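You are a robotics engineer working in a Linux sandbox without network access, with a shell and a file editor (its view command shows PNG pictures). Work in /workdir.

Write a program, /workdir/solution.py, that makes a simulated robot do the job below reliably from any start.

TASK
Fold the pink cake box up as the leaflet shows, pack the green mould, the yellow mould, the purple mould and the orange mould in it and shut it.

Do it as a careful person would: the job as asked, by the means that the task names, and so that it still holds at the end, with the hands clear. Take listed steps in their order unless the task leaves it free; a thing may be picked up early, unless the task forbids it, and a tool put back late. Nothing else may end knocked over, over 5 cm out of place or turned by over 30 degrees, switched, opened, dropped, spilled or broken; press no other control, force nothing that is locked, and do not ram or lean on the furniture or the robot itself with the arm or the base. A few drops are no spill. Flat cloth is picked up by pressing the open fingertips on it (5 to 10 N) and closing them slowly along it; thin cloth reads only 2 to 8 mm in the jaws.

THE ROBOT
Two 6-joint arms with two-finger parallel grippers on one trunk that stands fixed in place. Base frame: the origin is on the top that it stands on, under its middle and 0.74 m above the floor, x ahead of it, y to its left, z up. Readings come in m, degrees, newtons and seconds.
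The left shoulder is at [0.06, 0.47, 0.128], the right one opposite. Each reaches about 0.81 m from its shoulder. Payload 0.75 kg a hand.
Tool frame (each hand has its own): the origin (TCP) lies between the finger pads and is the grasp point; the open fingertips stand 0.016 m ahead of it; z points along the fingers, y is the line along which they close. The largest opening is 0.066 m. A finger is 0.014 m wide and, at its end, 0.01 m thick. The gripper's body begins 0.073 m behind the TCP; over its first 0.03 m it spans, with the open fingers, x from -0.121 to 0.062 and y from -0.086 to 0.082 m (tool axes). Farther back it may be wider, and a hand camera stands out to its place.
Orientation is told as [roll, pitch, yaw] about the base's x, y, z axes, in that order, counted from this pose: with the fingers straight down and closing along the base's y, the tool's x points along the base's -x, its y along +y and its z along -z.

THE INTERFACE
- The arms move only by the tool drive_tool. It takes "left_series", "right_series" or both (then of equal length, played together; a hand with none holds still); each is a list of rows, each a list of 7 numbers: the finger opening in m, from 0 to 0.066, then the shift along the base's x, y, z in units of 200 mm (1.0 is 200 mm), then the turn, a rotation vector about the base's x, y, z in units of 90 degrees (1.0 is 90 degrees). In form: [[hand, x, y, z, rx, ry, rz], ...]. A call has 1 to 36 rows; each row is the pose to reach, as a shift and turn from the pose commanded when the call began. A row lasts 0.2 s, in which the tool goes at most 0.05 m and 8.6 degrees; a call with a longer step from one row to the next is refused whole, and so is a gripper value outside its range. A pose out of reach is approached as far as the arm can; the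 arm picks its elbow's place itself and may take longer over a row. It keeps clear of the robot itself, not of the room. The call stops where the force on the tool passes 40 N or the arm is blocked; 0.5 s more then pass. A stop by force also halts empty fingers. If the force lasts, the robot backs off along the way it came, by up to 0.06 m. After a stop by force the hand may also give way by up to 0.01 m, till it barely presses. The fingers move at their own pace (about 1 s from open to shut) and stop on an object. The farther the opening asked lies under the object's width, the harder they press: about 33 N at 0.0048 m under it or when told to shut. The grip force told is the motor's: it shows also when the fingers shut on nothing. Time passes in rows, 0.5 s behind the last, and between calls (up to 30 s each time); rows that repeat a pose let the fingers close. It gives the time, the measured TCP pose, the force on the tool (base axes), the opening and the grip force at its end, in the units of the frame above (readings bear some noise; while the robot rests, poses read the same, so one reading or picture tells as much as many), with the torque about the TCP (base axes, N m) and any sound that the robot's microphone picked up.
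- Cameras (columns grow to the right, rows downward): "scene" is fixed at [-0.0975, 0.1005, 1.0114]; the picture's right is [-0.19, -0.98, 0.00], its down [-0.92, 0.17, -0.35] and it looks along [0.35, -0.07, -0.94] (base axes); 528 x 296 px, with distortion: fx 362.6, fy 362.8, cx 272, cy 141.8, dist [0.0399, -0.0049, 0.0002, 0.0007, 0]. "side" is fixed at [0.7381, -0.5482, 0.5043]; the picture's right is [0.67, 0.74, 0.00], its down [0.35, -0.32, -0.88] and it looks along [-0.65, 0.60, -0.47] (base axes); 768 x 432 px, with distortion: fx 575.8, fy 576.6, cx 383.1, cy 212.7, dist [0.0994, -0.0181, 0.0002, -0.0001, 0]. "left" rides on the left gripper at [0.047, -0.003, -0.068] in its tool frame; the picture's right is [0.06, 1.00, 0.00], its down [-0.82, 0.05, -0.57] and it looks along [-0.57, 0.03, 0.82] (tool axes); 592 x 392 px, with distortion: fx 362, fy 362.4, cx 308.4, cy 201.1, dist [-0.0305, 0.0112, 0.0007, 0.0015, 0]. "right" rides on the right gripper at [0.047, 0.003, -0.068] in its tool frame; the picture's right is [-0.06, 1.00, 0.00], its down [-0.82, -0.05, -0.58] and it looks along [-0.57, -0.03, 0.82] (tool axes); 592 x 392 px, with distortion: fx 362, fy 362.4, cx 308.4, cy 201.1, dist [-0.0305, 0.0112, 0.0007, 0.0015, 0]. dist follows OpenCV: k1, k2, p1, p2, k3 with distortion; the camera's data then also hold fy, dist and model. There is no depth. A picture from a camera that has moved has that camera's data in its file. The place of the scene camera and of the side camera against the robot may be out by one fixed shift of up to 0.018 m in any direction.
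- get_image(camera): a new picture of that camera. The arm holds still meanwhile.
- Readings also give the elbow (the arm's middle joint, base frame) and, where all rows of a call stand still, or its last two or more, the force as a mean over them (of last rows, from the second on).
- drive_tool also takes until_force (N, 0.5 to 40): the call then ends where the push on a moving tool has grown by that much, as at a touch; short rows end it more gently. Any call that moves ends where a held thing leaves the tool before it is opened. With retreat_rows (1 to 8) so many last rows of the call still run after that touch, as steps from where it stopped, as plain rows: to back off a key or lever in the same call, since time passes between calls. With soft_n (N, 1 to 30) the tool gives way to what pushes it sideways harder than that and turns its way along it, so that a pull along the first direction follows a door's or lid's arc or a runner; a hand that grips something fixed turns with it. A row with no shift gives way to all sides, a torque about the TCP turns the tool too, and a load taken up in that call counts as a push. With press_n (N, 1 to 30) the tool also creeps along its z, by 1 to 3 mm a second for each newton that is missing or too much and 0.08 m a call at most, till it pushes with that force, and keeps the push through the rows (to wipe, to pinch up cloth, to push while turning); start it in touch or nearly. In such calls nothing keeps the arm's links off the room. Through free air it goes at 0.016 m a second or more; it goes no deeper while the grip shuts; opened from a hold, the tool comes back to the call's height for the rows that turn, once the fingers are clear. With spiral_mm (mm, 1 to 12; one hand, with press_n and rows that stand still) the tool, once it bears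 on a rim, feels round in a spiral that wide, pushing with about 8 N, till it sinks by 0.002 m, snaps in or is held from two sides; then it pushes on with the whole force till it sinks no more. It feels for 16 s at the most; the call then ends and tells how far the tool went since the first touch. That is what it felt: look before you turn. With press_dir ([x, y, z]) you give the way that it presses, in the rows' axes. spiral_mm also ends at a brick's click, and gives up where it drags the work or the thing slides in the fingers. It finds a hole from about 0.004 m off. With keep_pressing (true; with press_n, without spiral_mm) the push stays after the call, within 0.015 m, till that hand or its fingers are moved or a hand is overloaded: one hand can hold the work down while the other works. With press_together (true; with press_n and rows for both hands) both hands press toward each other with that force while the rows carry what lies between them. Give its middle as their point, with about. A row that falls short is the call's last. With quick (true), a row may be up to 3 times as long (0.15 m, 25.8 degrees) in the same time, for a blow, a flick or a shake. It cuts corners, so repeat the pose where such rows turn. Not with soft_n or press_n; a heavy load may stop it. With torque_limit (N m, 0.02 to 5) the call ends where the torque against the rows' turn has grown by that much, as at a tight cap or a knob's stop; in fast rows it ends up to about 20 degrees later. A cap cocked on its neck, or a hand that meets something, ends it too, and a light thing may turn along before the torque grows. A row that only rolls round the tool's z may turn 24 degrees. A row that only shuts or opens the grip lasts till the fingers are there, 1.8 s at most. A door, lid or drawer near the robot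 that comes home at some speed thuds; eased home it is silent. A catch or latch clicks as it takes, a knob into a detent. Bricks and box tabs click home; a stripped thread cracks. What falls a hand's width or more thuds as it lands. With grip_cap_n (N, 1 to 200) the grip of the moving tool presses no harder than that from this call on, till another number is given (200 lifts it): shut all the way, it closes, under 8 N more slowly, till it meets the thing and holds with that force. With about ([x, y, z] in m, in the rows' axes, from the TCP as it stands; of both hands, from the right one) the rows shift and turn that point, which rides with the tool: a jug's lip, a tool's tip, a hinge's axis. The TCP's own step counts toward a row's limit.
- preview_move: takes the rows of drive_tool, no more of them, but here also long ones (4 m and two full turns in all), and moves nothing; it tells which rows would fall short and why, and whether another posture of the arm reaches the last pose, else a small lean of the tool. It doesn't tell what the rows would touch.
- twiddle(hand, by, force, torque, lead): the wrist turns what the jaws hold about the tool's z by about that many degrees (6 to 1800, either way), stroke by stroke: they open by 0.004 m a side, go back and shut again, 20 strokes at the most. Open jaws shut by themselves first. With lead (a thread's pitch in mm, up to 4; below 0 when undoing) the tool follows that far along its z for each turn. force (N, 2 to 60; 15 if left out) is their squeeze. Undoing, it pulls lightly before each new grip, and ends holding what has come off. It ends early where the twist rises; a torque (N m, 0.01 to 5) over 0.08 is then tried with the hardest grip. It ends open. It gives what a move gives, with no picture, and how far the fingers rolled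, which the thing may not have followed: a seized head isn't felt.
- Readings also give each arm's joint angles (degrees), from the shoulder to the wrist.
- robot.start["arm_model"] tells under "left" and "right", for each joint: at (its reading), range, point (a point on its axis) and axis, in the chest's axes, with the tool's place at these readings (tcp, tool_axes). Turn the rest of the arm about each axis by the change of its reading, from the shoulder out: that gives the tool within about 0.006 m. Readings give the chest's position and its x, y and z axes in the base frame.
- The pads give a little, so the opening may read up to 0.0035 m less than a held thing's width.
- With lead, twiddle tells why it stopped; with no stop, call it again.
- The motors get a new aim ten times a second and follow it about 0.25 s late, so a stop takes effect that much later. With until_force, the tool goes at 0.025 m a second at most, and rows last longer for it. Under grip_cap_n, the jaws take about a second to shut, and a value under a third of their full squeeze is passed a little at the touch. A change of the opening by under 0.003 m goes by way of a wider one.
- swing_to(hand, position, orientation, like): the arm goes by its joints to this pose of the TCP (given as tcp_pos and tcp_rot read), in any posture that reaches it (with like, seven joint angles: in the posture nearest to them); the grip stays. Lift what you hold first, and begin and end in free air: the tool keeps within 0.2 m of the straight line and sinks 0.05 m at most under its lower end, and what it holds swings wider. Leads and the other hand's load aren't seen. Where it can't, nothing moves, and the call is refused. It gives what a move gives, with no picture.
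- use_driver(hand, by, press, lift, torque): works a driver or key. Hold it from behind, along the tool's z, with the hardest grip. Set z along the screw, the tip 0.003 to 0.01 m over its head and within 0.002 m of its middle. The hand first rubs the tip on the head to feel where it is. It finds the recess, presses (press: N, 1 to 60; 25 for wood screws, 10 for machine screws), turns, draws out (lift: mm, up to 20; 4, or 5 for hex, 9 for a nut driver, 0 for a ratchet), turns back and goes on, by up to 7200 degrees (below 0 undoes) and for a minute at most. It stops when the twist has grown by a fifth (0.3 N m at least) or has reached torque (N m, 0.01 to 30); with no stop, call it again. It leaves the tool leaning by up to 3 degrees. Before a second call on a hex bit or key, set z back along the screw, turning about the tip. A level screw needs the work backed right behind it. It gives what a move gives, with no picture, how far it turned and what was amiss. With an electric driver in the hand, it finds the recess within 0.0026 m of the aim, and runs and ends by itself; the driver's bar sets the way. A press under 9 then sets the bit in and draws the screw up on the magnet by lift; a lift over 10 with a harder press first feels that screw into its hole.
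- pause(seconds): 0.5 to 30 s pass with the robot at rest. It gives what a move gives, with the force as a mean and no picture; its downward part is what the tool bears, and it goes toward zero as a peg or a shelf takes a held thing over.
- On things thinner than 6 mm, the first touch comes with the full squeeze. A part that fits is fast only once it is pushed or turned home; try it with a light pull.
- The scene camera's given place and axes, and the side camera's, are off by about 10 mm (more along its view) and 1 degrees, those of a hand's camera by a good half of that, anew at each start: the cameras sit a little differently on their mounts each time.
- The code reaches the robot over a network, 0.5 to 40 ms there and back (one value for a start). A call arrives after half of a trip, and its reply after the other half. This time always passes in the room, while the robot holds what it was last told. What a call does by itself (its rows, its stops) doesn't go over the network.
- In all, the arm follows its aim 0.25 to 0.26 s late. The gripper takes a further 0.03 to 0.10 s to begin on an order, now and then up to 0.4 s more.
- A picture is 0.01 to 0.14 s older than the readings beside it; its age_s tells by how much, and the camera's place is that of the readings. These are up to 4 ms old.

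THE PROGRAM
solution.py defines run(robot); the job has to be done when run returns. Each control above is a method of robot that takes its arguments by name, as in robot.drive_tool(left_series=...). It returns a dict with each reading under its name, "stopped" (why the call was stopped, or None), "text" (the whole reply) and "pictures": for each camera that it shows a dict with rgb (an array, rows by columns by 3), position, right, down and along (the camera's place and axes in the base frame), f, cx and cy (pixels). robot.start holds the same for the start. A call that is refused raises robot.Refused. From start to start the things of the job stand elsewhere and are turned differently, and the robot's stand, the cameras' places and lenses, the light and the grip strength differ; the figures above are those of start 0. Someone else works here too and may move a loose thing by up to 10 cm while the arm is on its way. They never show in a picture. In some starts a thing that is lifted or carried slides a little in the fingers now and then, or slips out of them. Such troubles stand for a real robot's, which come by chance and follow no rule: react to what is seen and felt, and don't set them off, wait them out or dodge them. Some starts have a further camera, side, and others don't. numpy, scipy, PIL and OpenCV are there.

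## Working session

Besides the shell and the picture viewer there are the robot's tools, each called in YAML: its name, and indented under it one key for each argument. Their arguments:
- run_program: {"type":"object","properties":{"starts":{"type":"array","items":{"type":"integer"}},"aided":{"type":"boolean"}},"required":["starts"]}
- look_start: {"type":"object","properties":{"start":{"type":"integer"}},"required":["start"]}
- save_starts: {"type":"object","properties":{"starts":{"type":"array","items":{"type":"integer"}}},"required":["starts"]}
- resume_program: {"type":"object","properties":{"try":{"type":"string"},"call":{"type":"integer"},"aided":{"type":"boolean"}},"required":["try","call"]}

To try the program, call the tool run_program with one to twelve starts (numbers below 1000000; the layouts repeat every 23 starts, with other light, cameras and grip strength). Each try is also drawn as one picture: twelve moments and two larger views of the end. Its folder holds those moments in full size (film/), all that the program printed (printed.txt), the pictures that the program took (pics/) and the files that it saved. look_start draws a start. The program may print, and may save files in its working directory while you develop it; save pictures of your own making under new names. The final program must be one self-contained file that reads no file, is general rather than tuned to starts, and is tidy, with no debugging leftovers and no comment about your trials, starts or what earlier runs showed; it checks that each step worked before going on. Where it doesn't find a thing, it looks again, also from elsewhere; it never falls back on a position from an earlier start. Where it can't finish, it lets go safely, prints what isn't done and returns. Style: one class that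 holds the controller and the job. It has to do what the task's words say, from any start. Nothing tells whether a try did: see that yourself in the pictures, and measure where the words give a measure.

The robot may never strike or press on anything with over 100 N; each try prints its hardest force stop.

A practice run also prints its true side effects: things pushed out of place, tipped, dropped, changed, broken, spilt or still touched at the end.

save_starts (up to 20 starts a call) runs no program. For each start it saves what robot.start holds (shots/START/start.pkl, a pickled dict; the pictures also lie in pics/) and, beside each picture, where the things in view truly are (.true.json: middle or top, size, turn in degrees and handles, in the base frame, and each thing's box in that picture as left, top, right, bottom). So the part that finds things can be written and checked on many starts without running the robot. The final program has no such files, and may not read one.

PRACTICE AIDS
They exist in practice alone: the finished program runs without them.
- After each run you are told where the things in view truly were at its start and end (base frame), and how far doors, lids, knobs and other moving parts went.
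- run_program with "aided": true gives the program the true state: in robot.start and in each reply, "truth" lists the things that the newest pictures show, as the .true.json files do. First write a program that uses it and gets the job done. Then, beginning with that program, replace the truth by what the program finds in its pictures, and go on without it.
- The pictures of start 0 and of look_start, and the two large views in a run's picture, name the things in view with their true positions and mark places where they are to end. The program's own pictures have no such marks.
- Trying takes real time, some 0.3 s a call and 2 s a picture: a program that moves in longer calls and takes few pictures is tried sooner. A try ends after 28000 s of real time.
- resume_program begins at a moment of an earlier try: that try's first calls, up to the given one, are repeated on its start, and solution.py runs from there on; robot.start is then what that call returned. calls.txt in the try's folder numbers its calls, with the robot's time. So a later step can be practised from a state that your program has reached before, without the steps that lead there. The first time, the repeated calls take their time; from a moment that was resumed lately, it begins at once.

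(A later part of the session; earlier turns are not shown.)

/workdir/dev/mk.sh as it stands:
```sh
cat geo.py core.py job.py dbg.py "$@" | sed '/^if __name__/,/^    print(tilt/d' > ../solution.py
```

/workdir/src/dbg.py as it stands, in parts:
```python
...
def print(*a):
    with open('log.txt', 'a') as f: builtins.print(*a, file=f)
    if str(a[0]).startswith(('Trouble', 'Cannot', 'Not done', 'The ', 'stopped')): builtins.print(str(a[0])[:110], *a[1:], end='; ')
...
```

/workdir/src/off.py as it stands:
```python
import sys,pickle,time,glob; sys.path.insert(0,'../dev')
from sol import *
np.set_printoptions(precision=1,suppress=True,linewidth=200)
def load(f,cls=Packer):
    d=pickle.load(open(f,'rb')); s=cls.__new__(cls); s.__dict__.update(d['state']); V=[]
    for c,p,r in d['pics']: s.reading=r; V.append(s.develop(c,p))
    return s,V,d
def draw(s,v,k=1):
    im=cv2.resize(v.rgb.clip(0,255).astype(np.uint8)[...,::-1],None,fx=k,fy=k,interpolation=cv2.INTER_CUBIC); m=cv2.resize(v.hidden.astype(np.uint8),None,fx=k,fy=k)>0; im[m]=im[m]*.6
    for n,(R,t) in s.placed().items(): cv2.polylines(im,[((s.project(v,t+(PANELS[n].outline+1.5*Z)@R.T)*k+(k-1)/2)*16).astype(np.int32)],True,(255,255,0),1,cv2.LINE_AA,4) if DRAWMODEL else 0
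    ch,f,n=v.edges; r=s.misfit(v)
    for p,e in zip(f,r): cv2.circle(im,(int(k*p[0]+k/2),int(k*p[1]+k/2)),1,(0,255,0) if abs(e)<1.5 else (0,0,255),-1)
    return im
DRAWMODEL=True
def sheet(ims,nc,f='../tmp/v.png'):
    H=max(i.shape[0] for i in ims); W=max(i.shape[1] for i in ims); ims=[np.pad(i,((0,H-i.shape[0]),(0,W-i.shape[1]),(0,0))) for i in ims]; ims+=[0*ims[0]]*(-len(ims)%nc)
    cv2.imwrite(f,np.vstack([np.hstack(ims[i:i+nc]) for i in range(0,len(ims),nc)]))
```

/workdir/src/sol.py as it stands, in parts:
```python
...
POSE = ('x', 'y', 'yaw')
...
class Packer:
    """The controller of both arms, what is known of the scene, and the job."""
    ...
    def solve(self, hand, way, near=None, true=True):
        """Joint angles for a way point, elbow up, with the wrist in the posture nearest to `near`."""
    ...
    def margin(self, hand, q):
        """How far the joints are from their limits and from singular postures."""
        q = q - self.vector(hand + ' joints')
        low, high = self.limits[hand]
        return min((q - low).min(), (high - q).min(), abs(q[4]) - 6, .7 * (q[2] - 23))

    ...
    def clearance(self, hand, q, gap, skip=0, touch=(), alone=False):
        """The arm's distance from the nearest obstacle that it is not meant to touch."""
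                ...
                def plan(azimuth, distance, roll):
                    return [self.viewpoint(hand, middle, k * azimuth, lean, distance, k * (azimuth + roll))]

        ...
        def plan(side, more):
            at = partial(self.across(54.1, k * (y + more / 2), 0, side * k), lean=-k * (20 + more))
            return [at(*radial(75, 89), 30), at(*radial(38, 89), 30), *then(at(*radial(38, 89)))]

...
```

```bash
cd /workdir/src; export OMP_NUM_THREADS=1; cat > t22.py <<'E'
from off import *
def show(f,step,*a,**pre):
    d=pickle.load(open(sorted(glob.glob(f))[0],'rb')); s=Packer.__new__(Packer); s.__dict__.update(d); s.steady=lambda *a:0; s.est.update(pre)
    print(f,[round(s.est[k]) for k in (*POSE,'back','lid','tuck')], s.holder)
    def choose(hand,plan,choices,part=slice(None),margin=0,room=0,skip=2,**o):
        for c in choices:
            q=None; m=[]; Q=[]
            for w in plan(*c)[part]:
                q=s.solve(hand,w,q); Q.append(q); m.append((s.margin(hand,q),s.clearance(hand,q,w.gap,skip,**o)))
            m=np.array(m).round().astype(int); print(c,'margin',m[:,0],'room',m[:,1],Q[m[:,0].argmin()].round())
        print(s.limits[hand]); raise SystemExit
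    s.choose=choose
    try: getattr(s,step)(*a)
    except SystemExit: pass
    return s
if __name__=='__main__':
    show('../runs/074_start12/at_wing+*','fold_wing',1); show('../runs/073_start12/at_wing+*','fold_wing',1); show('../runs/074_start15/at_wing+*','fold_wing',1)
E
python3 t22.py; sed -n '150,157p' ../runs/074_start20/calls.txt; ls ../runs/074_start20/film
```

```text
../runs/074_start12/at_wing+* [199, -58, 0, 87, -14, 70] right
(75, 1) margin [ -3  -2  -7 -13 -18 -20 -20 -20 -19 -18 -23 -28] room [21 51 55 57 49 41 32 24 11 10 11 56] [  70.   -2.  151. -201.   47.  173.]
(75, -1) margin [ -3  -2  -7 -13 -18 -20 -20 -20 -19 -18 -23 -28] room [ 0  0  0  1  9 14 19 19 11 10 11 21] [  70.   -2.  151. -201.   47.   -7.]
(70, 1) margin [  3   3  -3  -9 -14 -17 -18 -17 -16 -15 -21 -27] room [34 59 59 59 50 38 29 22  8  6  8 55] [  72.   -5.  150. -200.   37.  174.]
(70, -1) margin [  3   3  -3  -9 -14 -17 -18 -17 -16 -15 -21 -27] room [ 2  2  6 11 16 23 29 22  8  6  8 28] [  72.   -5.  150. -200.   37.   -6.]
(62, 1) margin [ 18  17  10   1  -5  -9 -10 -10  -8  -6 -15 -23] room [61 57 58 55 46 35 24 20  5  0  7 50] [  75.   -9.  146. -196.   21.  173.]
(62, -1) margin [ 18  17  10   1  -5  -9 -10 -10  -8  -6 -15 -23] room [20 20 24 29 33 35 24 20  5  0  7 41] [  75.   -9.  146. -196.   21.   -7.]
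[[-175. -104.    2. -175. -105. -175.]
 [ 175.   70.  178.  175.  126.  175.]]
../runs/073_start12/at_wing+* [196, -58, 1, 87, 1, 68] right
(75, 1) margin [-4 -4 -2  2  4  5  6  6  6  5  8  9] room [31 57 57 57 52 41 32 24 11 10 11 53] [  81.   -9.  162.  170.   48. -178.]
(75, -1) margin [ 7  5 10 17 21 22 23 22 21 20 25 28] room [ 9  9  9 10 13 16 20 21 11 10 11 15] [ 83.  -3. 155. 172.  47.   1.]
(70, 1) margin [-2 -3  1  5  8  9 10 10 10  9 13 14] room [46 60 59 59 50 38 29 22  8  6  8 54] [  84.   -7.  153.  172.   36. -177.]
(70, -1) margin [ 8  5 12 19 24 26 26 26 25 24 26 30] room [19 19 20 21 21 26 29 22  8  6  8 24] [ 84.  -7. 153. 172.  36.   3.]
(62, 1) margin [ 3  0  7 14 15 15 15 14 13 12 13 18] room [75 57 58 55 46 35 24 20  6  0  7 50] [  84.  -11.  149.  169.   20. -174.]
(62, -1) margin [11  8 13 14 15 15 15 14 13 12 13 18] room [38 38 39 39 40 35 24 20  6  0  7 41] [ 84. -11. 149. 169.  20.   6.]
[[-175. -104.    2. -175. -105. -175.]
 [ 175.   70.  178.  175.  126.  175.]]
../runs/074_start15/at_wing+* [270, -34, 0, 87, 2, 68] right
(75, 1) margin [13 11 13 15 16 17 18 18 18 17 20 20] room [31 57 57 57 52 41 32 24 11 10 11 53] [  59.   -3.  154.  141.   51. -162.]
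(75, -1) margin [19 25 26 28 31 34 37 39 38 38 38 35] room [10 10 10 11 18 21 21 21 11 10 11 21] [ 51.  -8. 160. 133.  54.  20.]
(70, 1) margin [20 17 19 22 23 24 24 24 25 24 27 27] room [45 60 59 59 50 38 29 22  8  6  8 54] [  60.   -7.  152.  136.   42. -156.]
(70, -1) margin [20 26 28 30 33 35 34 33 30 30 31 36] room [21 21 21 21 25 32 29 22  8  6  8 32] [ 53. -13. 158. 128.  45.  28.]
(62, 1) margin [23 20 22 24 24 24 24 22 20 20 21 28] room [74 57 58 55 46 35 24 20  6  0  7 50] [  61.  -11.  148.  122.   29. -140.]
(62, -1) margin [23 20 22 24 24 24 24 22 20 20 21 28] room [39 39 40 40 41 35 24 20  6  0  7 50] [ 61. -11. 148. 122.  29.  40.]
[[-175. -104.    2. -175. -105. -175.]
 [ 175.   70.  178.  175.  126.  175.]]
150 443.1 s get_image
151 450.0 s drive_tool
152 451.8 s drive_tool
153 453.1 s drive_tool
154 455.0 s drive_tool
155 458.9 s drive_tool
156 459.7 s swing_to
157 460.4 s swing_to
00_0s.png
01_54s.png
02_178s.png
03_262s.png
04_364s.png
05_523s.png
06_693s.png
07_730s.png
08_817s.png
09_884s.png
10_1065s.png
11_1132s.png
```

```bash
cd /workdir/src; wc -l a_head.py b_arm.py c_see.py d_job.py dbg.py; cat mk.sh; cat d_job.py
```

```text
  236 a_head.py
  335 b_arm.py
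  322 c_see.py
  704 d_job.py
  137 dbg.py
 1734 total
cd /workdir/src; cat a_head.py b_arm.py c_see.py d_job.py > sol.py
if [ "$1" = final ]; then cp sol.py ../solution.py; else cat sol.py dbg.py > dsol.py; cp dsol.py ../solution.py; printf '\n\n%b\n' "${1:-def run(robot): go(robot)}" >> ../solution.py; fi
    def get_bearings(self):
        """Find the blank, the moulds and the table's edge, and calibrate arms and cameras on the blank."""
        for hand in (RIGHT, LEFT):
            self.park(hand)
        for _ in range(3):
            scene = self.photograph('scene')
            if not self.find_blank(scene):
                self.est['x'] = np.nan
                if not any(self.find_blank(self.view_from(h, self.viewpoint(h, 200 * X, 60 * SIDE[h], 20, 420, 0)))
                           for h in SIDE):
                    continue
            self.edge = self.find_edge([scene])
            self.note_moulds(scene)
            views = self.survey(RIGHT) + self.survey(LEFT)
            later = self.photograph('scene')
            if abs(later.vote - scene.vote)[self.outline(scene, self.placed())].mean() < .06 \
                    and self.calibrate(later, views):
                self.edge = self.find_edge([later] + views)
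                self.note_moulds(later)
                self.board = list(self.moulds.values())
                self.seen = dict(self.est)
                return
        raise RuntimeError('the blank was not found')

    def measure(self, views, loose):
        """Fit pose and angles, starting from the best mix of what was last seen and what is expected."""
        expected = {name: self.est[name] for name in FOLDS if self.est[name] != self.seen[name]}
        pose, mixes = dict(x=12, y=12, yaw=4), []
        self.search(views, pose, 2)
        for share in np.linspace(0, 1, 9):
            self.est.update({name: a + share * (self.seen[name] - a) for name, a in expected.items()})
            mixes.append((self.overlap(views) - 6 * share, {name: self.est[name] for name in expected}))
        self.est.update(max(mixes, key=lambda mix: mix[0])[1])
        limp = ['back'] + [name for name in ('wing+', 'wing-') if self.est[name] < 45] if self.est['back'] else []
        loose = dict.fromkeys(limp, 6) | dict.fromkeys(expected, 8) | loose
        self.search(views, pose | loose, 4)
        priors = self.priors(pose | {name: 1.5 for name in FOLDS if self.est[name]} | dict.fromkeys(loose, 4))
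        for view in views:
            priors |= self.wobble(view.name, *((.1, .5) if view.camera in SIDE else (.04, .5)))
        self.refine(views, priors)
        return sum((abs(self.misfit(v)) < 1.5).sum() for v in views) / max(60, sum(v.expected for v in views))

    def assume(self, angles, spread):
        """Take these panels to stand at about these angles, whatever was seen of them before."""
        self.est.update(angles)
        self.seen.update(angles)
        self.disturbed = dict.fromkeys(angles, spread)

    def recognise(self, views):
        """Measure the box in these views. If it fits badly, it may have been bent or moved."""
        expected, best = dict(self.est), (.5, None)
        bent = {name: 12 for name in FOLDS if self.est[name]} | self.disturbed
        shifts = sorted(product((0, -70, 70), repeat=2), key=norm)
        for loose, (x, y) in [(self.disturbed, (0, 0)), (bent, (0, 0)), *product([self.disturbed], shifts[1:])]:
            self.est.update(x=expected['x'] + x, y=expected['y'] + y)
            self.search(views, dict(x=30, y=30, yaw=10), 2)
            support = self.measure(views, loose) if self.overlap(views) > 0 else 0
            if support > best[0] + .03:
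                best = support, dict(self.est)
            self.est.update(expected)
            if best[0] > (.72 if loose is not bent else .6):
                break
        if best[1]:
            self.est.update(best[1])
            self.seen, self.disturbed = best[1], {}
        return bool(best[1])

    def look(self, *hands, lean=42, flaps=()):
        """Measure the box again, with the scene camera and these hands' cameras or the free one."""
        for azimuths in ((50, 70, 30, 90), (90, 20, 70, 110), (20, 50, 0)):
            views = []
            for hand in hands or [OTHER[self.holder]]:
                k, middle = SIDE[hand], self.on_box(-15, 0, 25 + 45 * sin(self.est['back']))

                def plan(azimuth, distance, roll):
                    return [self.viewpoint(hand, middle, k * azimuth, lean, distance, k * (azimuth + roll))]

                choices = product(azimuths, (340, 400), (180, 135, 225, 90, 270))
                views.append(self.view_from(hand, *self.choose(hand, plan, choices, margin=15, room=50)))
            views.append(self.photograph('scene'))
            if self.recognise(views):
                for name in flaps:
                    self.trace(views, name)
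                    self.seen[name] = self.est[name]
                for view in views[::-1]:
                    self.note_moulds(view)
                return
        raise RuntimeError('the box was not recognised')

    # ---- Holding the box

    def across(self, x, y, heading, side=1):
        """A maker of way points in the upright plane through (x, y) of the box, across a crease.

        It takes the distance out and up, the pitch of the line along which the jaws close, and the
        opening. With `face` -1 or 1 the place is that of the inner or outer finger's pad.
        """
        origin, out = self.on_box(x, y, 0), self.turned(turn(Z, heading) @ X)

        def way(r, z, pitch, gap=0, face=0, lean=0, press=0):
            pitched = turn(np.cross(out, Z), pitch)
            return Way(origin + r * out + z * Z - pitched @ out * face * gap / 2,
                       pitched @ turn(out, lean) @ frame(-Z, side * out), gap, -press * Z)

        return way

    def fingertip(self, x, y, z, azimuth, lean, roll=0):
        """Shut fingers that touch the point (x, y, z) of the box from above."""
        rise = (7 * abs(cos(roll)) + 10 * abs(sin(roll))) * sin(lean)
        return [Way(self.on_box(x, y, z + rise), self.turned(tilt(azimuth, lean, roll)))]

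    def press_down(self, hand, choices, force, height=14, **options):
        way, = self.choose(hand, self.fingertip, choices, **options)
        self.travel(hand, moved(way, height * Z))
        self.move(hand, way, pressing(way, force), speed=40)

    def tangent(self, name, x, y, axes, angles):
        """Shut fingers that touch the outer face of a panel at its point (x, y)."""
        point, panel = self.on_panel(name, x, y, 0, angles)
        local = SHUT_FINGERS @ axes.T @ panel + (x, y, 0)
        within = (local @ SLABS[name].normals[2:].T - SLABS[name].offsets[2:]).max(1) < 1
        return Way(point - panel[:, 2] * local[within, 2].max(), axes)

    def check_grip(self, hand, thickness, what):
        if self.opening(hand) < thickness:
            raise RuntimeError(f'{what} is not in the {hand} hand')

    def pinch_wall(self, hand, ways, force):
        above, astride = ways[:2]
        self.travel(hand, above)
        self.move(hand, astride)
        self.move(hand, astride._replace(gap=0))
        self.move(hand, pressing(astride._replace(gap=0), force), rest=1)
        self.check_grip(hand, 1, 'the wall')
        self.holder, self.trail[hand] = hand, []

    def grab_front(self, hand, y, force=8, sides=(-1, 1), then=lambda way: []):
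        k = SIDE[hand]

        def plan(side, more):
            at = partial(self.across(54.1, k * (y + more / 2), 0, side * k), lean=-k * (20 + more))
            return [at(*radial(75, 89), 30), at(*radial(38, 89), 30), *then(at(*radial(38, 89)))]

        self.pinch_wall(hand, self.choose(hand, plan, product(sides, (0, 10, 18)),
                                          touch=side_wall(1)[1:] + side_wall(-1)[1:]), force)
        self.est['front'] = 89

    def grab_side(self, hand):
        k = SIDE[hand]

        def plan(side, lean, x):
            way = self.across(x, 104.8 * k, 90 * k, side * k)(*radial(42, 90), 34, lean=lean * k)
            return [backed(way, 36), way]

        touch = side_wall(k) + ['front ear' + SIGN[k], 'back ear' + SIGN[k]]
        choices = (1, 25, 12), (1, 32, 14), (1, 25, 20), (-1, 32, 14)
        self.pinch_wall(hand, self.choose(hand, plan, choices, touch=touch), 10)

    def let_go(self):
        if self.holder:
            hand, self.holder = self.holder, None
            self.lift(hand, 0)
            self.withdraw(hand, 45, 30)
            self.park(hand)

    def by_edge(self, *values):
        """A value that depends on the table's depth: for a narrow, a middling and a deep table."""
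        return np.interp(self.edge, (260, 310, 355), values)

    def spot(self, y, yaw=0):
        """The place for the box near y: clear of the moulds' board, and far from the trunk."""
        start, placed = self.on_box(0, 0, 0), self.placed()
        place = np.array([min(270, self.edge - 62 - 60 * sin(abs(yaw))), y, 0.])
        for _ in range(8 if self.board else 0):
            board = start + (self.board - place) @ turn(Z, yaw - self.est['yaw'])
            if min(to_panel(board, name, *at) for name, at in placed.items()) < 45:
                place[1] -= 5
        return place

    def slide(self, y, yaw=0):
        """Slide the held box along the table, if it is not there yet."""
        way, start = self.aim(self.holder), self.on_box(0, 0, 0)
        place, angle = self.spot(y, yaw), yaw - self.est['yaw']
        if norm(place - start) < 15 and abs(angle) < 5:
            return False
        turns = [(start + u * (place - start), turn(Z, u * angle)) for u in np.linspace(0, 1, 5)]
        ways = [Way(centre + t @ (way.tip - start), t @ way.axes, 0, -2 * Z) for centre, t in turns]
        self.move(self.holder, *ways, ways[-1]._replace(push=way.push))
        self.trail[self.holder] = []
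        self.est.update(zip(POSE, (*place[:2], yaw)))
        self.check_grip(self.holder, 1, 'the wall')
        return True

    def steady(self, hand, grip, y, yaw=0):
        """Have a hand hold the box at y: by the front wall, `grip` from its middle, or by the side."""
        fresh = (self.holder, self.grip) != (hand, grip) or self.opening(hand) < 1
        if fresh:
            self.let_go()
            if grip == 'side':
                self.grab_side(hand)
            else:
                self.grab_front(hand, grip)
            self.grip = grip
        if self.slide(y, yaw) or fresh:
            self.look()

    def stand(self, hand, grip, y):
        """Have the box stand free at y."""
        if self.holder or norm(self.spot(y) - self.on_box(0, 0, 0)) > 40 or abs(self.est['yaw']) > 10:
            self.steady(hand, grip, y)
            self.let_go()
            self.look(LEFT, lean=33)

    # ---- Front and back wall

    def drag(self, place, yaw, force=6):
        """Press a fingertip of each hand on the flat blank and slide it."""
        start, first, ways = self.on_box(0, 0, 0), self.est['yaw'], {}

        def plan(k, point, lean):
            return [Way(start + u * (place - start) + turn(Z, a) @ (point[0], k * point[1], 3 + 10 * sin(lean)),
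                        turn(Z, a / 2) @ tilt(90 * k, lean, 90 * k))
                    for u, a in line((0, first), (1, yaw), 7)]

        for hand in (RIGHT, LEFT):
            choices = product([SIDE[hand]], ((-15, 130), (25, 115), (-30, 95)), (15, 5, 25))
            ways[hand] = self.choose(hand, plan, choices, alone=True)
            self.travel(hand, moved(ways[hand][0], 15 * Z))
        self.move_both({h: [w[0], pressing(w[0], force)] for h, w in ways.items()}, 40)
        self.move_both({h: [b._replace(push=force * (.3 * unit(b.tip - a.tip) - Z)) for a, b in zip(w, w[1:])]
                        + [w[-1], moved(w[-1], 20 * Z)] for h, w in ways.items()}, 50)
        self.est.update(zip(POSE, (*place[:2], yaw)))

    def to_edge(self, slack=1):
        """Lay the blank so that its front wall overhangs the table and its lid is clear of the trunk."""
        y, yaw = self.by_edge(-165, -152, -145), self.by_edge(20, 19, 5)
        place = np.array([self.edge - 12 - (turn(Z, yaw) @ (54.1, -25, 0))[0], y, 0])
        for _ in range(4):
            miss = np.array([self.est[key] for key in POSE]) - (*place[:2], yaw)
            if (abs(miss) < slack * np.array([10, 13, 5])).all():
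                return
            self.drag(place, yaw)
            self.look(LEFT, RIGHT)
        raise RuntimeError('the blank does not slide to the edge')

    @staticmethod
    def scoop(at, length, angle, gap, depth, lean):
        """The outer finger under the free end of a flap that stands at this angle."""
        finger = max(angle, 42)
        return at(length * cos(angle) + 1.5 * sin(angle) - depth * cos(finger),
                  1.5 + length * sin(angle) - 1.5 * cos(angle) - depth * sin(finger), finger - 90, gap, 1, lean)

    def fold_front(self):
        """Scoop the overhanging front wall up, pinch it and overbend it so that it rests upright."""
        self.to_edge()
        at = self.across(54.1, -25, 0, -1)

        def plan(lean, pinch):
            sweep = (0, 66), (16, 60), (32, 50), (42, 34), (pinch - 6, 20), (pinch, 12)
            return [at(r, z, pitch, OPEN, 1, lean) for r, z, pitch in ((74, 14, -30), (66, -22, -35), (44, -22, -48))] \
                + [self.scoop(at, 56.5, a, gap, 20, lean * min(1, (pinch - a) / 30)) for a, gap in sweep] \
                + [at(*radial(40, pinch))] + [at(*radial(40, a), press=3) for a in span(pinch, 149, 10)]

        ways = self.choose(RIGHT, plan, ((0, 54), (15, 60), (25, 66), (35, 70)), slice(10), touch=PANELS, alone=True)
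        self.park(LEFT)
        self.travel(RIGHT, ways[0])
        self.press_down(LEFT, [(38, 45, 3, 110, lean) for lean in (30, 38, 45)], 16)
        self.move(RIGHT, *ways[1:9], speed=55)
        self.move(RIGHT, ways[9], rest=2)
        self.est['front'] = 60
        self.check_grip(RIGHT, 1, 'the front wall')
        self.lift(LEFT, 15)
        self.park(LEFT)
        self.move(RIGHT, *ways[10:])
        self.wait(12)
        self.move(RIGHT, *[at(*radial(40, a), press=2) for a in span(149, 90, 10)])
        self.withdraw(RIGHT, 40, 30)
        self.est.update({'front': 88, 'front ear+': -12, 'front ear-': -12})
        self.look(LEFT, RIGHT)

    def fold_back(self, top=150):
        """Tip the blank to get a finger under the lid's end, then lay the lid over the base and back."""
        def sweep(y, length, axes):
            def pinch(angle):
                lag = angle - 30 * max(0, angle - 110) / (top - 110)
                out, up = np.dot((161, length), cos([angle, lag])), np.dot((161, length), sin([angle, lag]))
                return Way(self.on_box(-54.1 - out, y, 1.5 + up), turn(self.turned(Y), lag - 50) @ axes)

            return [pinch(a) for a in (50, 65, 80, 95, 110, 120, 130, 138, 145, top)]

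        def plan(first, last):
< truncated lines 301-410 >
... touch=names)
        self.travel(hand, ways[0])
        held = self.aim(holder)
        rest, angle = (110, 15) if self.est['outer' + SIGN[-k]] > 25 else (229, 12)
        up = [moved(held, 0), *swung(held, self.on_box(0, -k * rest, 0), self.turned(X), k * angle)]
        self.move(holder, *up)
        self.check_grip(holder, 1, 'the front wall')
        self.move(hand, ways[1])
        self.move(holder, *up[-2::-1], held._replace(push=1.5 * held.push))
        self.move(hand, *ways[2:-3], speed=60)
        self.move(hand, *ways[-3:], speed=120)
        self.move(holder, held)
        self.est.update(zip(names, (45, 31, 3)))
        self.look()

    def roll_side(self, k):
        """Stand the outer wall up, roll the inner wall over the ears and press its tabs home."""
        hand, names = HAND[k], side_wall(k)
        self.steady(OTHER[hand], 50, -50 if k > 0 else 0)
        for _ in range(2):
            if self.est['back'] < 85:
                self.straighten_back(k)
        outside = 62 + max(40, self.on_flap(*[self.est[name] for name in names], 55)[0])

        def plan(x, lean):
            at = partial(self.across(x, 108.2 * k, 90 * k, k), lean=lean * k)

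            def inside(heading, top, pitch, spare=0, press=0):
                r, z = self.on_flap(90, top, heading - 90 - top, np.interp(heading, (220, 255), (46, 43)))
                width = 1.5 + spare - r
                gap = max(width / cos(pitch), width * cos(pitch) + (58 - z) * sin(pitch))
                return at(r, z, pitch, min(64, gap), -1, press=press)

            approach = (outside, 85), (outside, 52), (outside - 30, 39), (4, 36)
            return [at(r, z, -45, 64, 1) for r, z in approach] + [
                inside(*row) for row in ((165, 65, -32, 3), (190, 90, -16, 3, 1), (205, 100, -5, 3, 2), (220, 100, 3, 2, 2),
                                         (235, 100, 6, 0, 2), (245, 85, 10), (255, 72, 11), (270, 70, 11))]

        ways = self.choose(hand, plan, ((4, 12), (6, 16), (8, 20)), touch=names, margin=10, room=8, skip=3)
        self.clicks = 0
        self.travel(hand, ways[0])
        self.move(hand, *ways[1:5], speed=60)
        self.move(hand, *ways[5:9], speed=40)
        self.wait(8)
        self.move(hand, *ways[9:11], speed=30)
        self.move(hand, ways[11]._replace(gap=0), rest=3)
        eased = pressing(ways[11]._replace(gap=self.opening(hand) - 3), 10)
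        self.move(hand, eased, rest=1)
        for more in (0, 3.1, 6.2):
            self.move(hand, *[eased._replace(gap=eased.gap + more + x) for x in span(0, 3.1, .4)])
        self.withdraw(hand, 65, 40)
        self.est.update(zip(names, (90, 80, 100)))
        self.look()
        if self.side_stands(k):
            self.press_down(hand, [(4, 104.8 * k, 60.5, k * a, 12, 180 - k * a) for a in (0, 45, 90)], 14, 20, touch=names)
            self.wait(.6)
            self.lift(hand, 30)
            self.look()
            if self.clicks and self.side_stands(k):
                self.latched.add(k)

    def side_stands(self, k):
        return self.est['outer' + SIGN[k]] > 80 and sum(self.est[name] for name in side_wall(k)) > 250

    # ---- Moulds

    def locate(self, colour):
        """Fix a mould's place from two close views; without it, search from higher up."""
        for distance in (190, 300, 400):
            self.note_moulds(self.photograph('scene'))
            if self.is_packed(colour):
                return self.moulds[colour]
            guess = self.moulds.get(colour, np.mean(self.board or [(170, 220, 0)], 0)) + 19 * Z
            sights = []
            for azimuths in ((-90, -60, -120, -30, 150), (30, 0, 60, 90)):
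                def plan(more, azimuth, roll):
                    return [self.viewpoint(LEFT, guess, azimuth, 22, distance + more, roll)]

                choices = product((0, 100), azimuths, (180, 135, 225, 90, 270))
                view = self.view_from(LEFT, *self.choose(LEFT, plan, choices, margin=15, room=35))
                sights.append(self.sight(view, colour))
                self.note_moulds(view)
            if all(sights):
                planes = [(np.eye(3) - np.outer(ray, ray), eye) for eye, ray in sights]
                point = np.linalg.solve(sum(p for p, _ in planes), sum(p @ eye for p, eye in planes))
                if max(norm(p @ (point - eye)) for p, eye in planes) < 4 and 8 < point[2] < 45:
                    self.moulds[colour] = np.r_[point[:2], np.clip(point[2] - 18.2, 0, 12)]
                    return self.moulds[colour]
        raise RuntimeError(f'the {colour} mould was not found')

    def is_packed(self, colour):
        x, y, _ = self.in_box(self.moulds.get(colour, 999 * X))
        return abs(x) < 45 and abs(y) < 95

    def pack(self, colour):
        """Pinch a mould by its rim and stand it in its place in the row."""
        self.stand(RIGHT, 50, 20)
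        foot = self.locate(colour)
        if self.is_packed(colour):
            return
        goal = max((self.on_box(-14, y, 4.5) for y in (-66, -22, 22, 66)),
                   key=lambda place: min(30, *[norm(place - other) for other in self.moulds.values()]))

        def rim(centre, azimuth, sway):
            heading = turn(Z, azimuth)
            return Way(centre + heading @ (17.5, 0, 7 + 6 * sin(sway)), heading @ turn(X, -sway) @ tilt(0, 21, 90))

        def put(sway):
            way = rim(goal, self.est['yaw'], sway)
            return [moved(way, self.turned(shift)) for shift in ((20, 0, 80), (8, 0, 36), (3, 0, 15), (0, 0, 0))]

        sway = max((0, 10, 20, 28), key=lambda s: min(1, self.rate(LEFT, put(s), 14, 1, touch=('base', *COLOURS))))

        def get(azimuth):
            way = rim(foot, azimuth, sway)._replace(gap=18)
            return [moved(way, turn(Z, azimuth) @ (8, 0, 45)), way]

        above, astride = self.choose(LEFT, get, product((0, -30, 30, -60, 60, -90, 90)), touch=[colour], skip=3)
        down = put(sway)
        self.travel(LEFT, above, rest=2)
        sight = self.sight(self.photograph(LEFT), colour)
        if not sight or norm(np.cross(foot + 18 * Z - sight[0], sight[1])) > 7:
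            raise RuntimeError(f'the {colour} mould is no longer where it was')
        self.move(LEFT, astride, speed=60)
        self.move(LEFT, astride._replace(gap=0))
        self.check_grip(LEFT, 1.5, f'the {colour} mould')
        del self.moulds[colour]
        ring = [foot + (22 * cos(a), 22 * sin(a), z) for a in range(0, 360, 45) for z in (0, 21)]
        self.load[LEFT] = (ring - astride.tip) @ astride.axes
        self.lift(LEFT, 80)
        self.check_grip(LEFT, 1.5, f'the {colour} mould')
        self.travel(LEFT, down[0])
        self.check_grip(LEFT, 1.5, f'the {colour} mould')
        self.move(LEFT, *down[1:], speed=60)
        self.load[LEFT] = np.zeros((0, 3))
        self.move(LEFT, down[-1]._replace(gap=9))
        self.move(LEFT, *[way._replace(gap=9) for way in down[-2::-1]])
        self.look(LEFT, lean=25)

    # ---- Lid

    def fold_tuck(self, top=120):
        """Pinch the tuck flap from the side and overbend it."""
        self.steady(RIGHT, 'side', self.by_edge(-55, -40, -30))
        first, rest = self.est['tuck'], .62 * top
        inward = [first, *span(first, top, 12)]

        def plan(slant, side):
            def pinch(angle, gap=0):
                point, axes = self.on_panel('tuck', -251, 78, 1.5, {'tuck': angle})
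                return Way(point, axes @ frame((sin(slant), -cos(slant), 0), side * Z), gap)

            return [backed(pinch(first, 44), 40), pinch(first, 44), *map(pinch, (*inward, *span(top, rest, 15))),
                    pinch(rest, 26), backed(pinch(rest, 26), 45)]

        ways = self.choose(LEFT, plan, product((20, 30, 10), (1, -1)), touch=['tuck'])
        self.travel(LEFT, ways[0])
        self.move(LEFT, ways[1])
        self.move(LEFT, ways[2])
        self.check_grip(LEFT, 1, 'the tuck flap')
        self.move(LEFT, *ways[3:len(inward) + 2])
        self.wait(10)
        self.move(LEFT, *ways[len(inward) + 2:])
        self.est['tuck'] = 70
        self.look(flaps=['tuck'])

    def fold_wing(self, k, top=158):
        """Sweep a wing in with one finger, then squeeze it against the lid."""
        hand, name, squeezed = HAND[k], 'wing' + SIGN[k], 46 * sin(top) + 3
        self.steady(OTHER[hand], 'side', self.by_edge(-55, -40, -30) if k > 0 else self.by_edge(45, 30, 20))

        def plan(slant, side):
            def at(ahead, out, gap=44):
                point, axes = self.on_panel('lid', -167, k * (97 + out), 1.5 + ahead - gap / 2)
                return Way(point, axes @ frame((cos(slant), -k * sin(slant), 0), side * k * Z), gap)

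            return [at(-26, 75), at(-26, 37), at(-12, 37), at(5, 35), at(18, 26), at(26, 14), at(31, 2), at(32, -11),
                    at(32, -40, 40), at(squeezed - 1.5, -40, squeezed), at(56, -40, 64), at(56, 30, 64)]

        ways = self.choose(hand, plan, product((75, 70, 62), (1, -1)), touch=(name, 'lid'), room=8)
        self.travel(hand, ways[0])
        self.move(hand, *ways[1:9], speed=60)
        self.move(hand, ways[9])
        self.wait(10)
        self.move(hand, *ways[10:])
        self.est[name] = 93
        self.look(flaps=[name])

    def shut(self):
        """With the fingers astride the tuck flap's crease, steer the flap in; then press the lid down."""
        if self.est['lid'] < 25:
            self.stand(LEFT, 'side', self.by_edge(45, 30, 20))
        lid, tuck = self.est['lid'], self.est['tuck']
        start = lid + self.est['back'] - 91.4
        # The angles of lid and flap, the fingers' places on them and the downward force.
        if start < 25:
            guide = [(start, tuck, 24, 16, 0), (start, tuck + 10, 24, 18, 3), (12, 92, 26, 22, 5), (25, 94, 32, 31, 5),
                     (36, 92, 37, 38, 4), (44, 116, 37, 39, 3)]
        else:
            guide = [(start, tuck + 6, 35, 36, 0), (start, 116, 36, 38, 0)]
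        guide += [row for row in ((58, 116, 36, 39, 3), (66, 114, 31, 38, 3), (73, 108, 22, 38, 3), (79, 100, 12, 38, 3))
                  if row[0] > start]

        def plan(y, side):
            def astride(lid, tuck, on_tuck, on_lid, press):
                angles = dict(back=91.4, lid=lid, tuck=tuck)
                a, b = (self.on_panel(name, x, y, 0, angles)[0]
                        for name, x in (('tuck', -215 - on_tuck), ('lid', on_lid - 215)))
                return Way((a + b) / 2, frame(np.cross(self.turned(Y), a - b), side * (a - b)), norm(a - b),
                           -press * Z)

            def on_top(lid, press):
                point = self.on_panel('lid', -178, y, 0, dict(back=91.4, lid=lid))[0]
                return Way(point + self.turned(33 * X), self.turned(frame(-Z, side * X)), OPEN, -press * Z)

            ways = [on_top(start, 0)] if start > 68 else [*[astride(*row) for row in guide], on_top(83, 5)]
            return [moved(backed(ways[0], 15), 25 * Z), *ways, on_top(89, 6)]

        ways = self.choose(LEFT, plan, product((30, 50), (1, -1)), touch=('lid', 'tuck'))
        self.travel(LEFT, ways[0])
        self.move(LEFT, *ways[1:], speed=45)
        self.wait(12)
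        self.move(LEFT, moved(ways[-1], 0), moved(ways[-1], 90 * Z), speed=30)
        self.est.update(back=90, lid=90, tuck=90)
        self.look(LEFT, RIGHT, lean=68)

    # ---- The job

    def steps(self):
        est = self.est

        def folded(name, angle, unless='', beyond=np.inf):
            """A fold counts as done above an angle, and once the panel that hides it is folded."""
            return [name], lambda: est[name] > angle or est.get(unless, 0) > beyond

        def packed(colour):
            return self.is_packed(colour) or est['tuck'] > 40

        yield 'the blank found', [], lambda: bool(self.seen), self.get_bearings
        yield 'the front wall folded', *folded('front', 70, 'back', 55), self.fold_front
        yield 'the back wall folded', *folded('back', 55), self.fold_back
        for k, wall in product((-1, 1), ('back', 'front')):
            name = f'{wall} ear{SIGN[k]}'
            yield (f'the {name} folded', *folded(name, 65, 'outer' + SIGN[k], 25),
                   partial(self.fold_ear, wall, k))
        for k in (1, -1):
            yield f'the side flap{SIGN[k]} raised', *folded('outer' + SIGN[k], 25), partial(self.raise_side, k)
        for k in (-1, 1):
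            yield (f'the side wall{SIGN[k]} locked', side_wall(k), partial(self.latched.__contains__, k),
                   partial(self.roll_side, k))
        for colour in COLOURS:
            yield f'the {colour} mould packed', [], partial(packed, colour), partial(self.pack, colour)
        yield 'the tuck flap folded', *folded('tuck', 55, 'lid', 25), self.fold_tuck
        for k in (1, -1):
            name = 'wing' + SIGN[k]
            yield f'the {name} folded', *folded(name, 86, 'lid', 25), partial(self.fold_wing, k)
        yield 'the lid shut', ['lid', 'tuck'], lambda: est['back'] + est['lid'] > 175, self.shut

    def attempt(self, what, action, *arguments):
        try:
            action(*arguments)
            return True
        except (RuntimeError, self.robot.Refused) as trouble:
            print(f'Trouble with {what}: {trouble}')
            return False

    def leave(self, hand):
        way = self.aim(hand)
        self.load[hand] = np.zeros((0, 3))
        if self.clearance(hand, self.joints[hand], way.gap) < 15 or 1 < self.opening(hand) < 14:
            self.move(hand, backed(way._replace(gap=max(16, way.gap)), 3))
            self.withdraw(hand, 45, max(24, way.gap))

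    def release(self):
        """Draw the working hand back the way it came, then the other, and park them open."""
        hands = sorted(SIDE, key=lambda h: (h == self.holder, h != self.active))
        self.holder = None
        for hand in hands:
            self.attempt('drawing back', self.retrace, hand)
            any(self.attempt('letting go', self.leave, hand) for _ in range(3))
        for hand in hands:
            any(self.attempt('parking', self.park, hand) for _ in range(3))

    def take(self, step):
        """Do a step. After trouble, let go and find out how things stand."""
        if not self.attempt(f'getting {step.aim}', step.do):
            self.release()
            if self.seen:
                self.disturbed = dict.fromkeys(step.panels, 25)
                flaps = [name for name in step.panels if 'ear' in name or 'wing' in name]
                self.look(LEFT, RIGHT, flaps=flaps)

    def work(self):
        steps, tries = [Step(*step) for step in self.steps()], Counter()
        while left := [step for step in steps if not step.done()]:
            tries[left[0].aim] += 1
            if tries[left[0].aim] > 4 or not self.attempt('going on', self.take, left[0]):
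                break
        self.release()
        print('Not done: ' + ', '.join(step.aim for step in left) if left else 'The box is packed and shut.')


def run(robot):
    Packer(robot).work()
```

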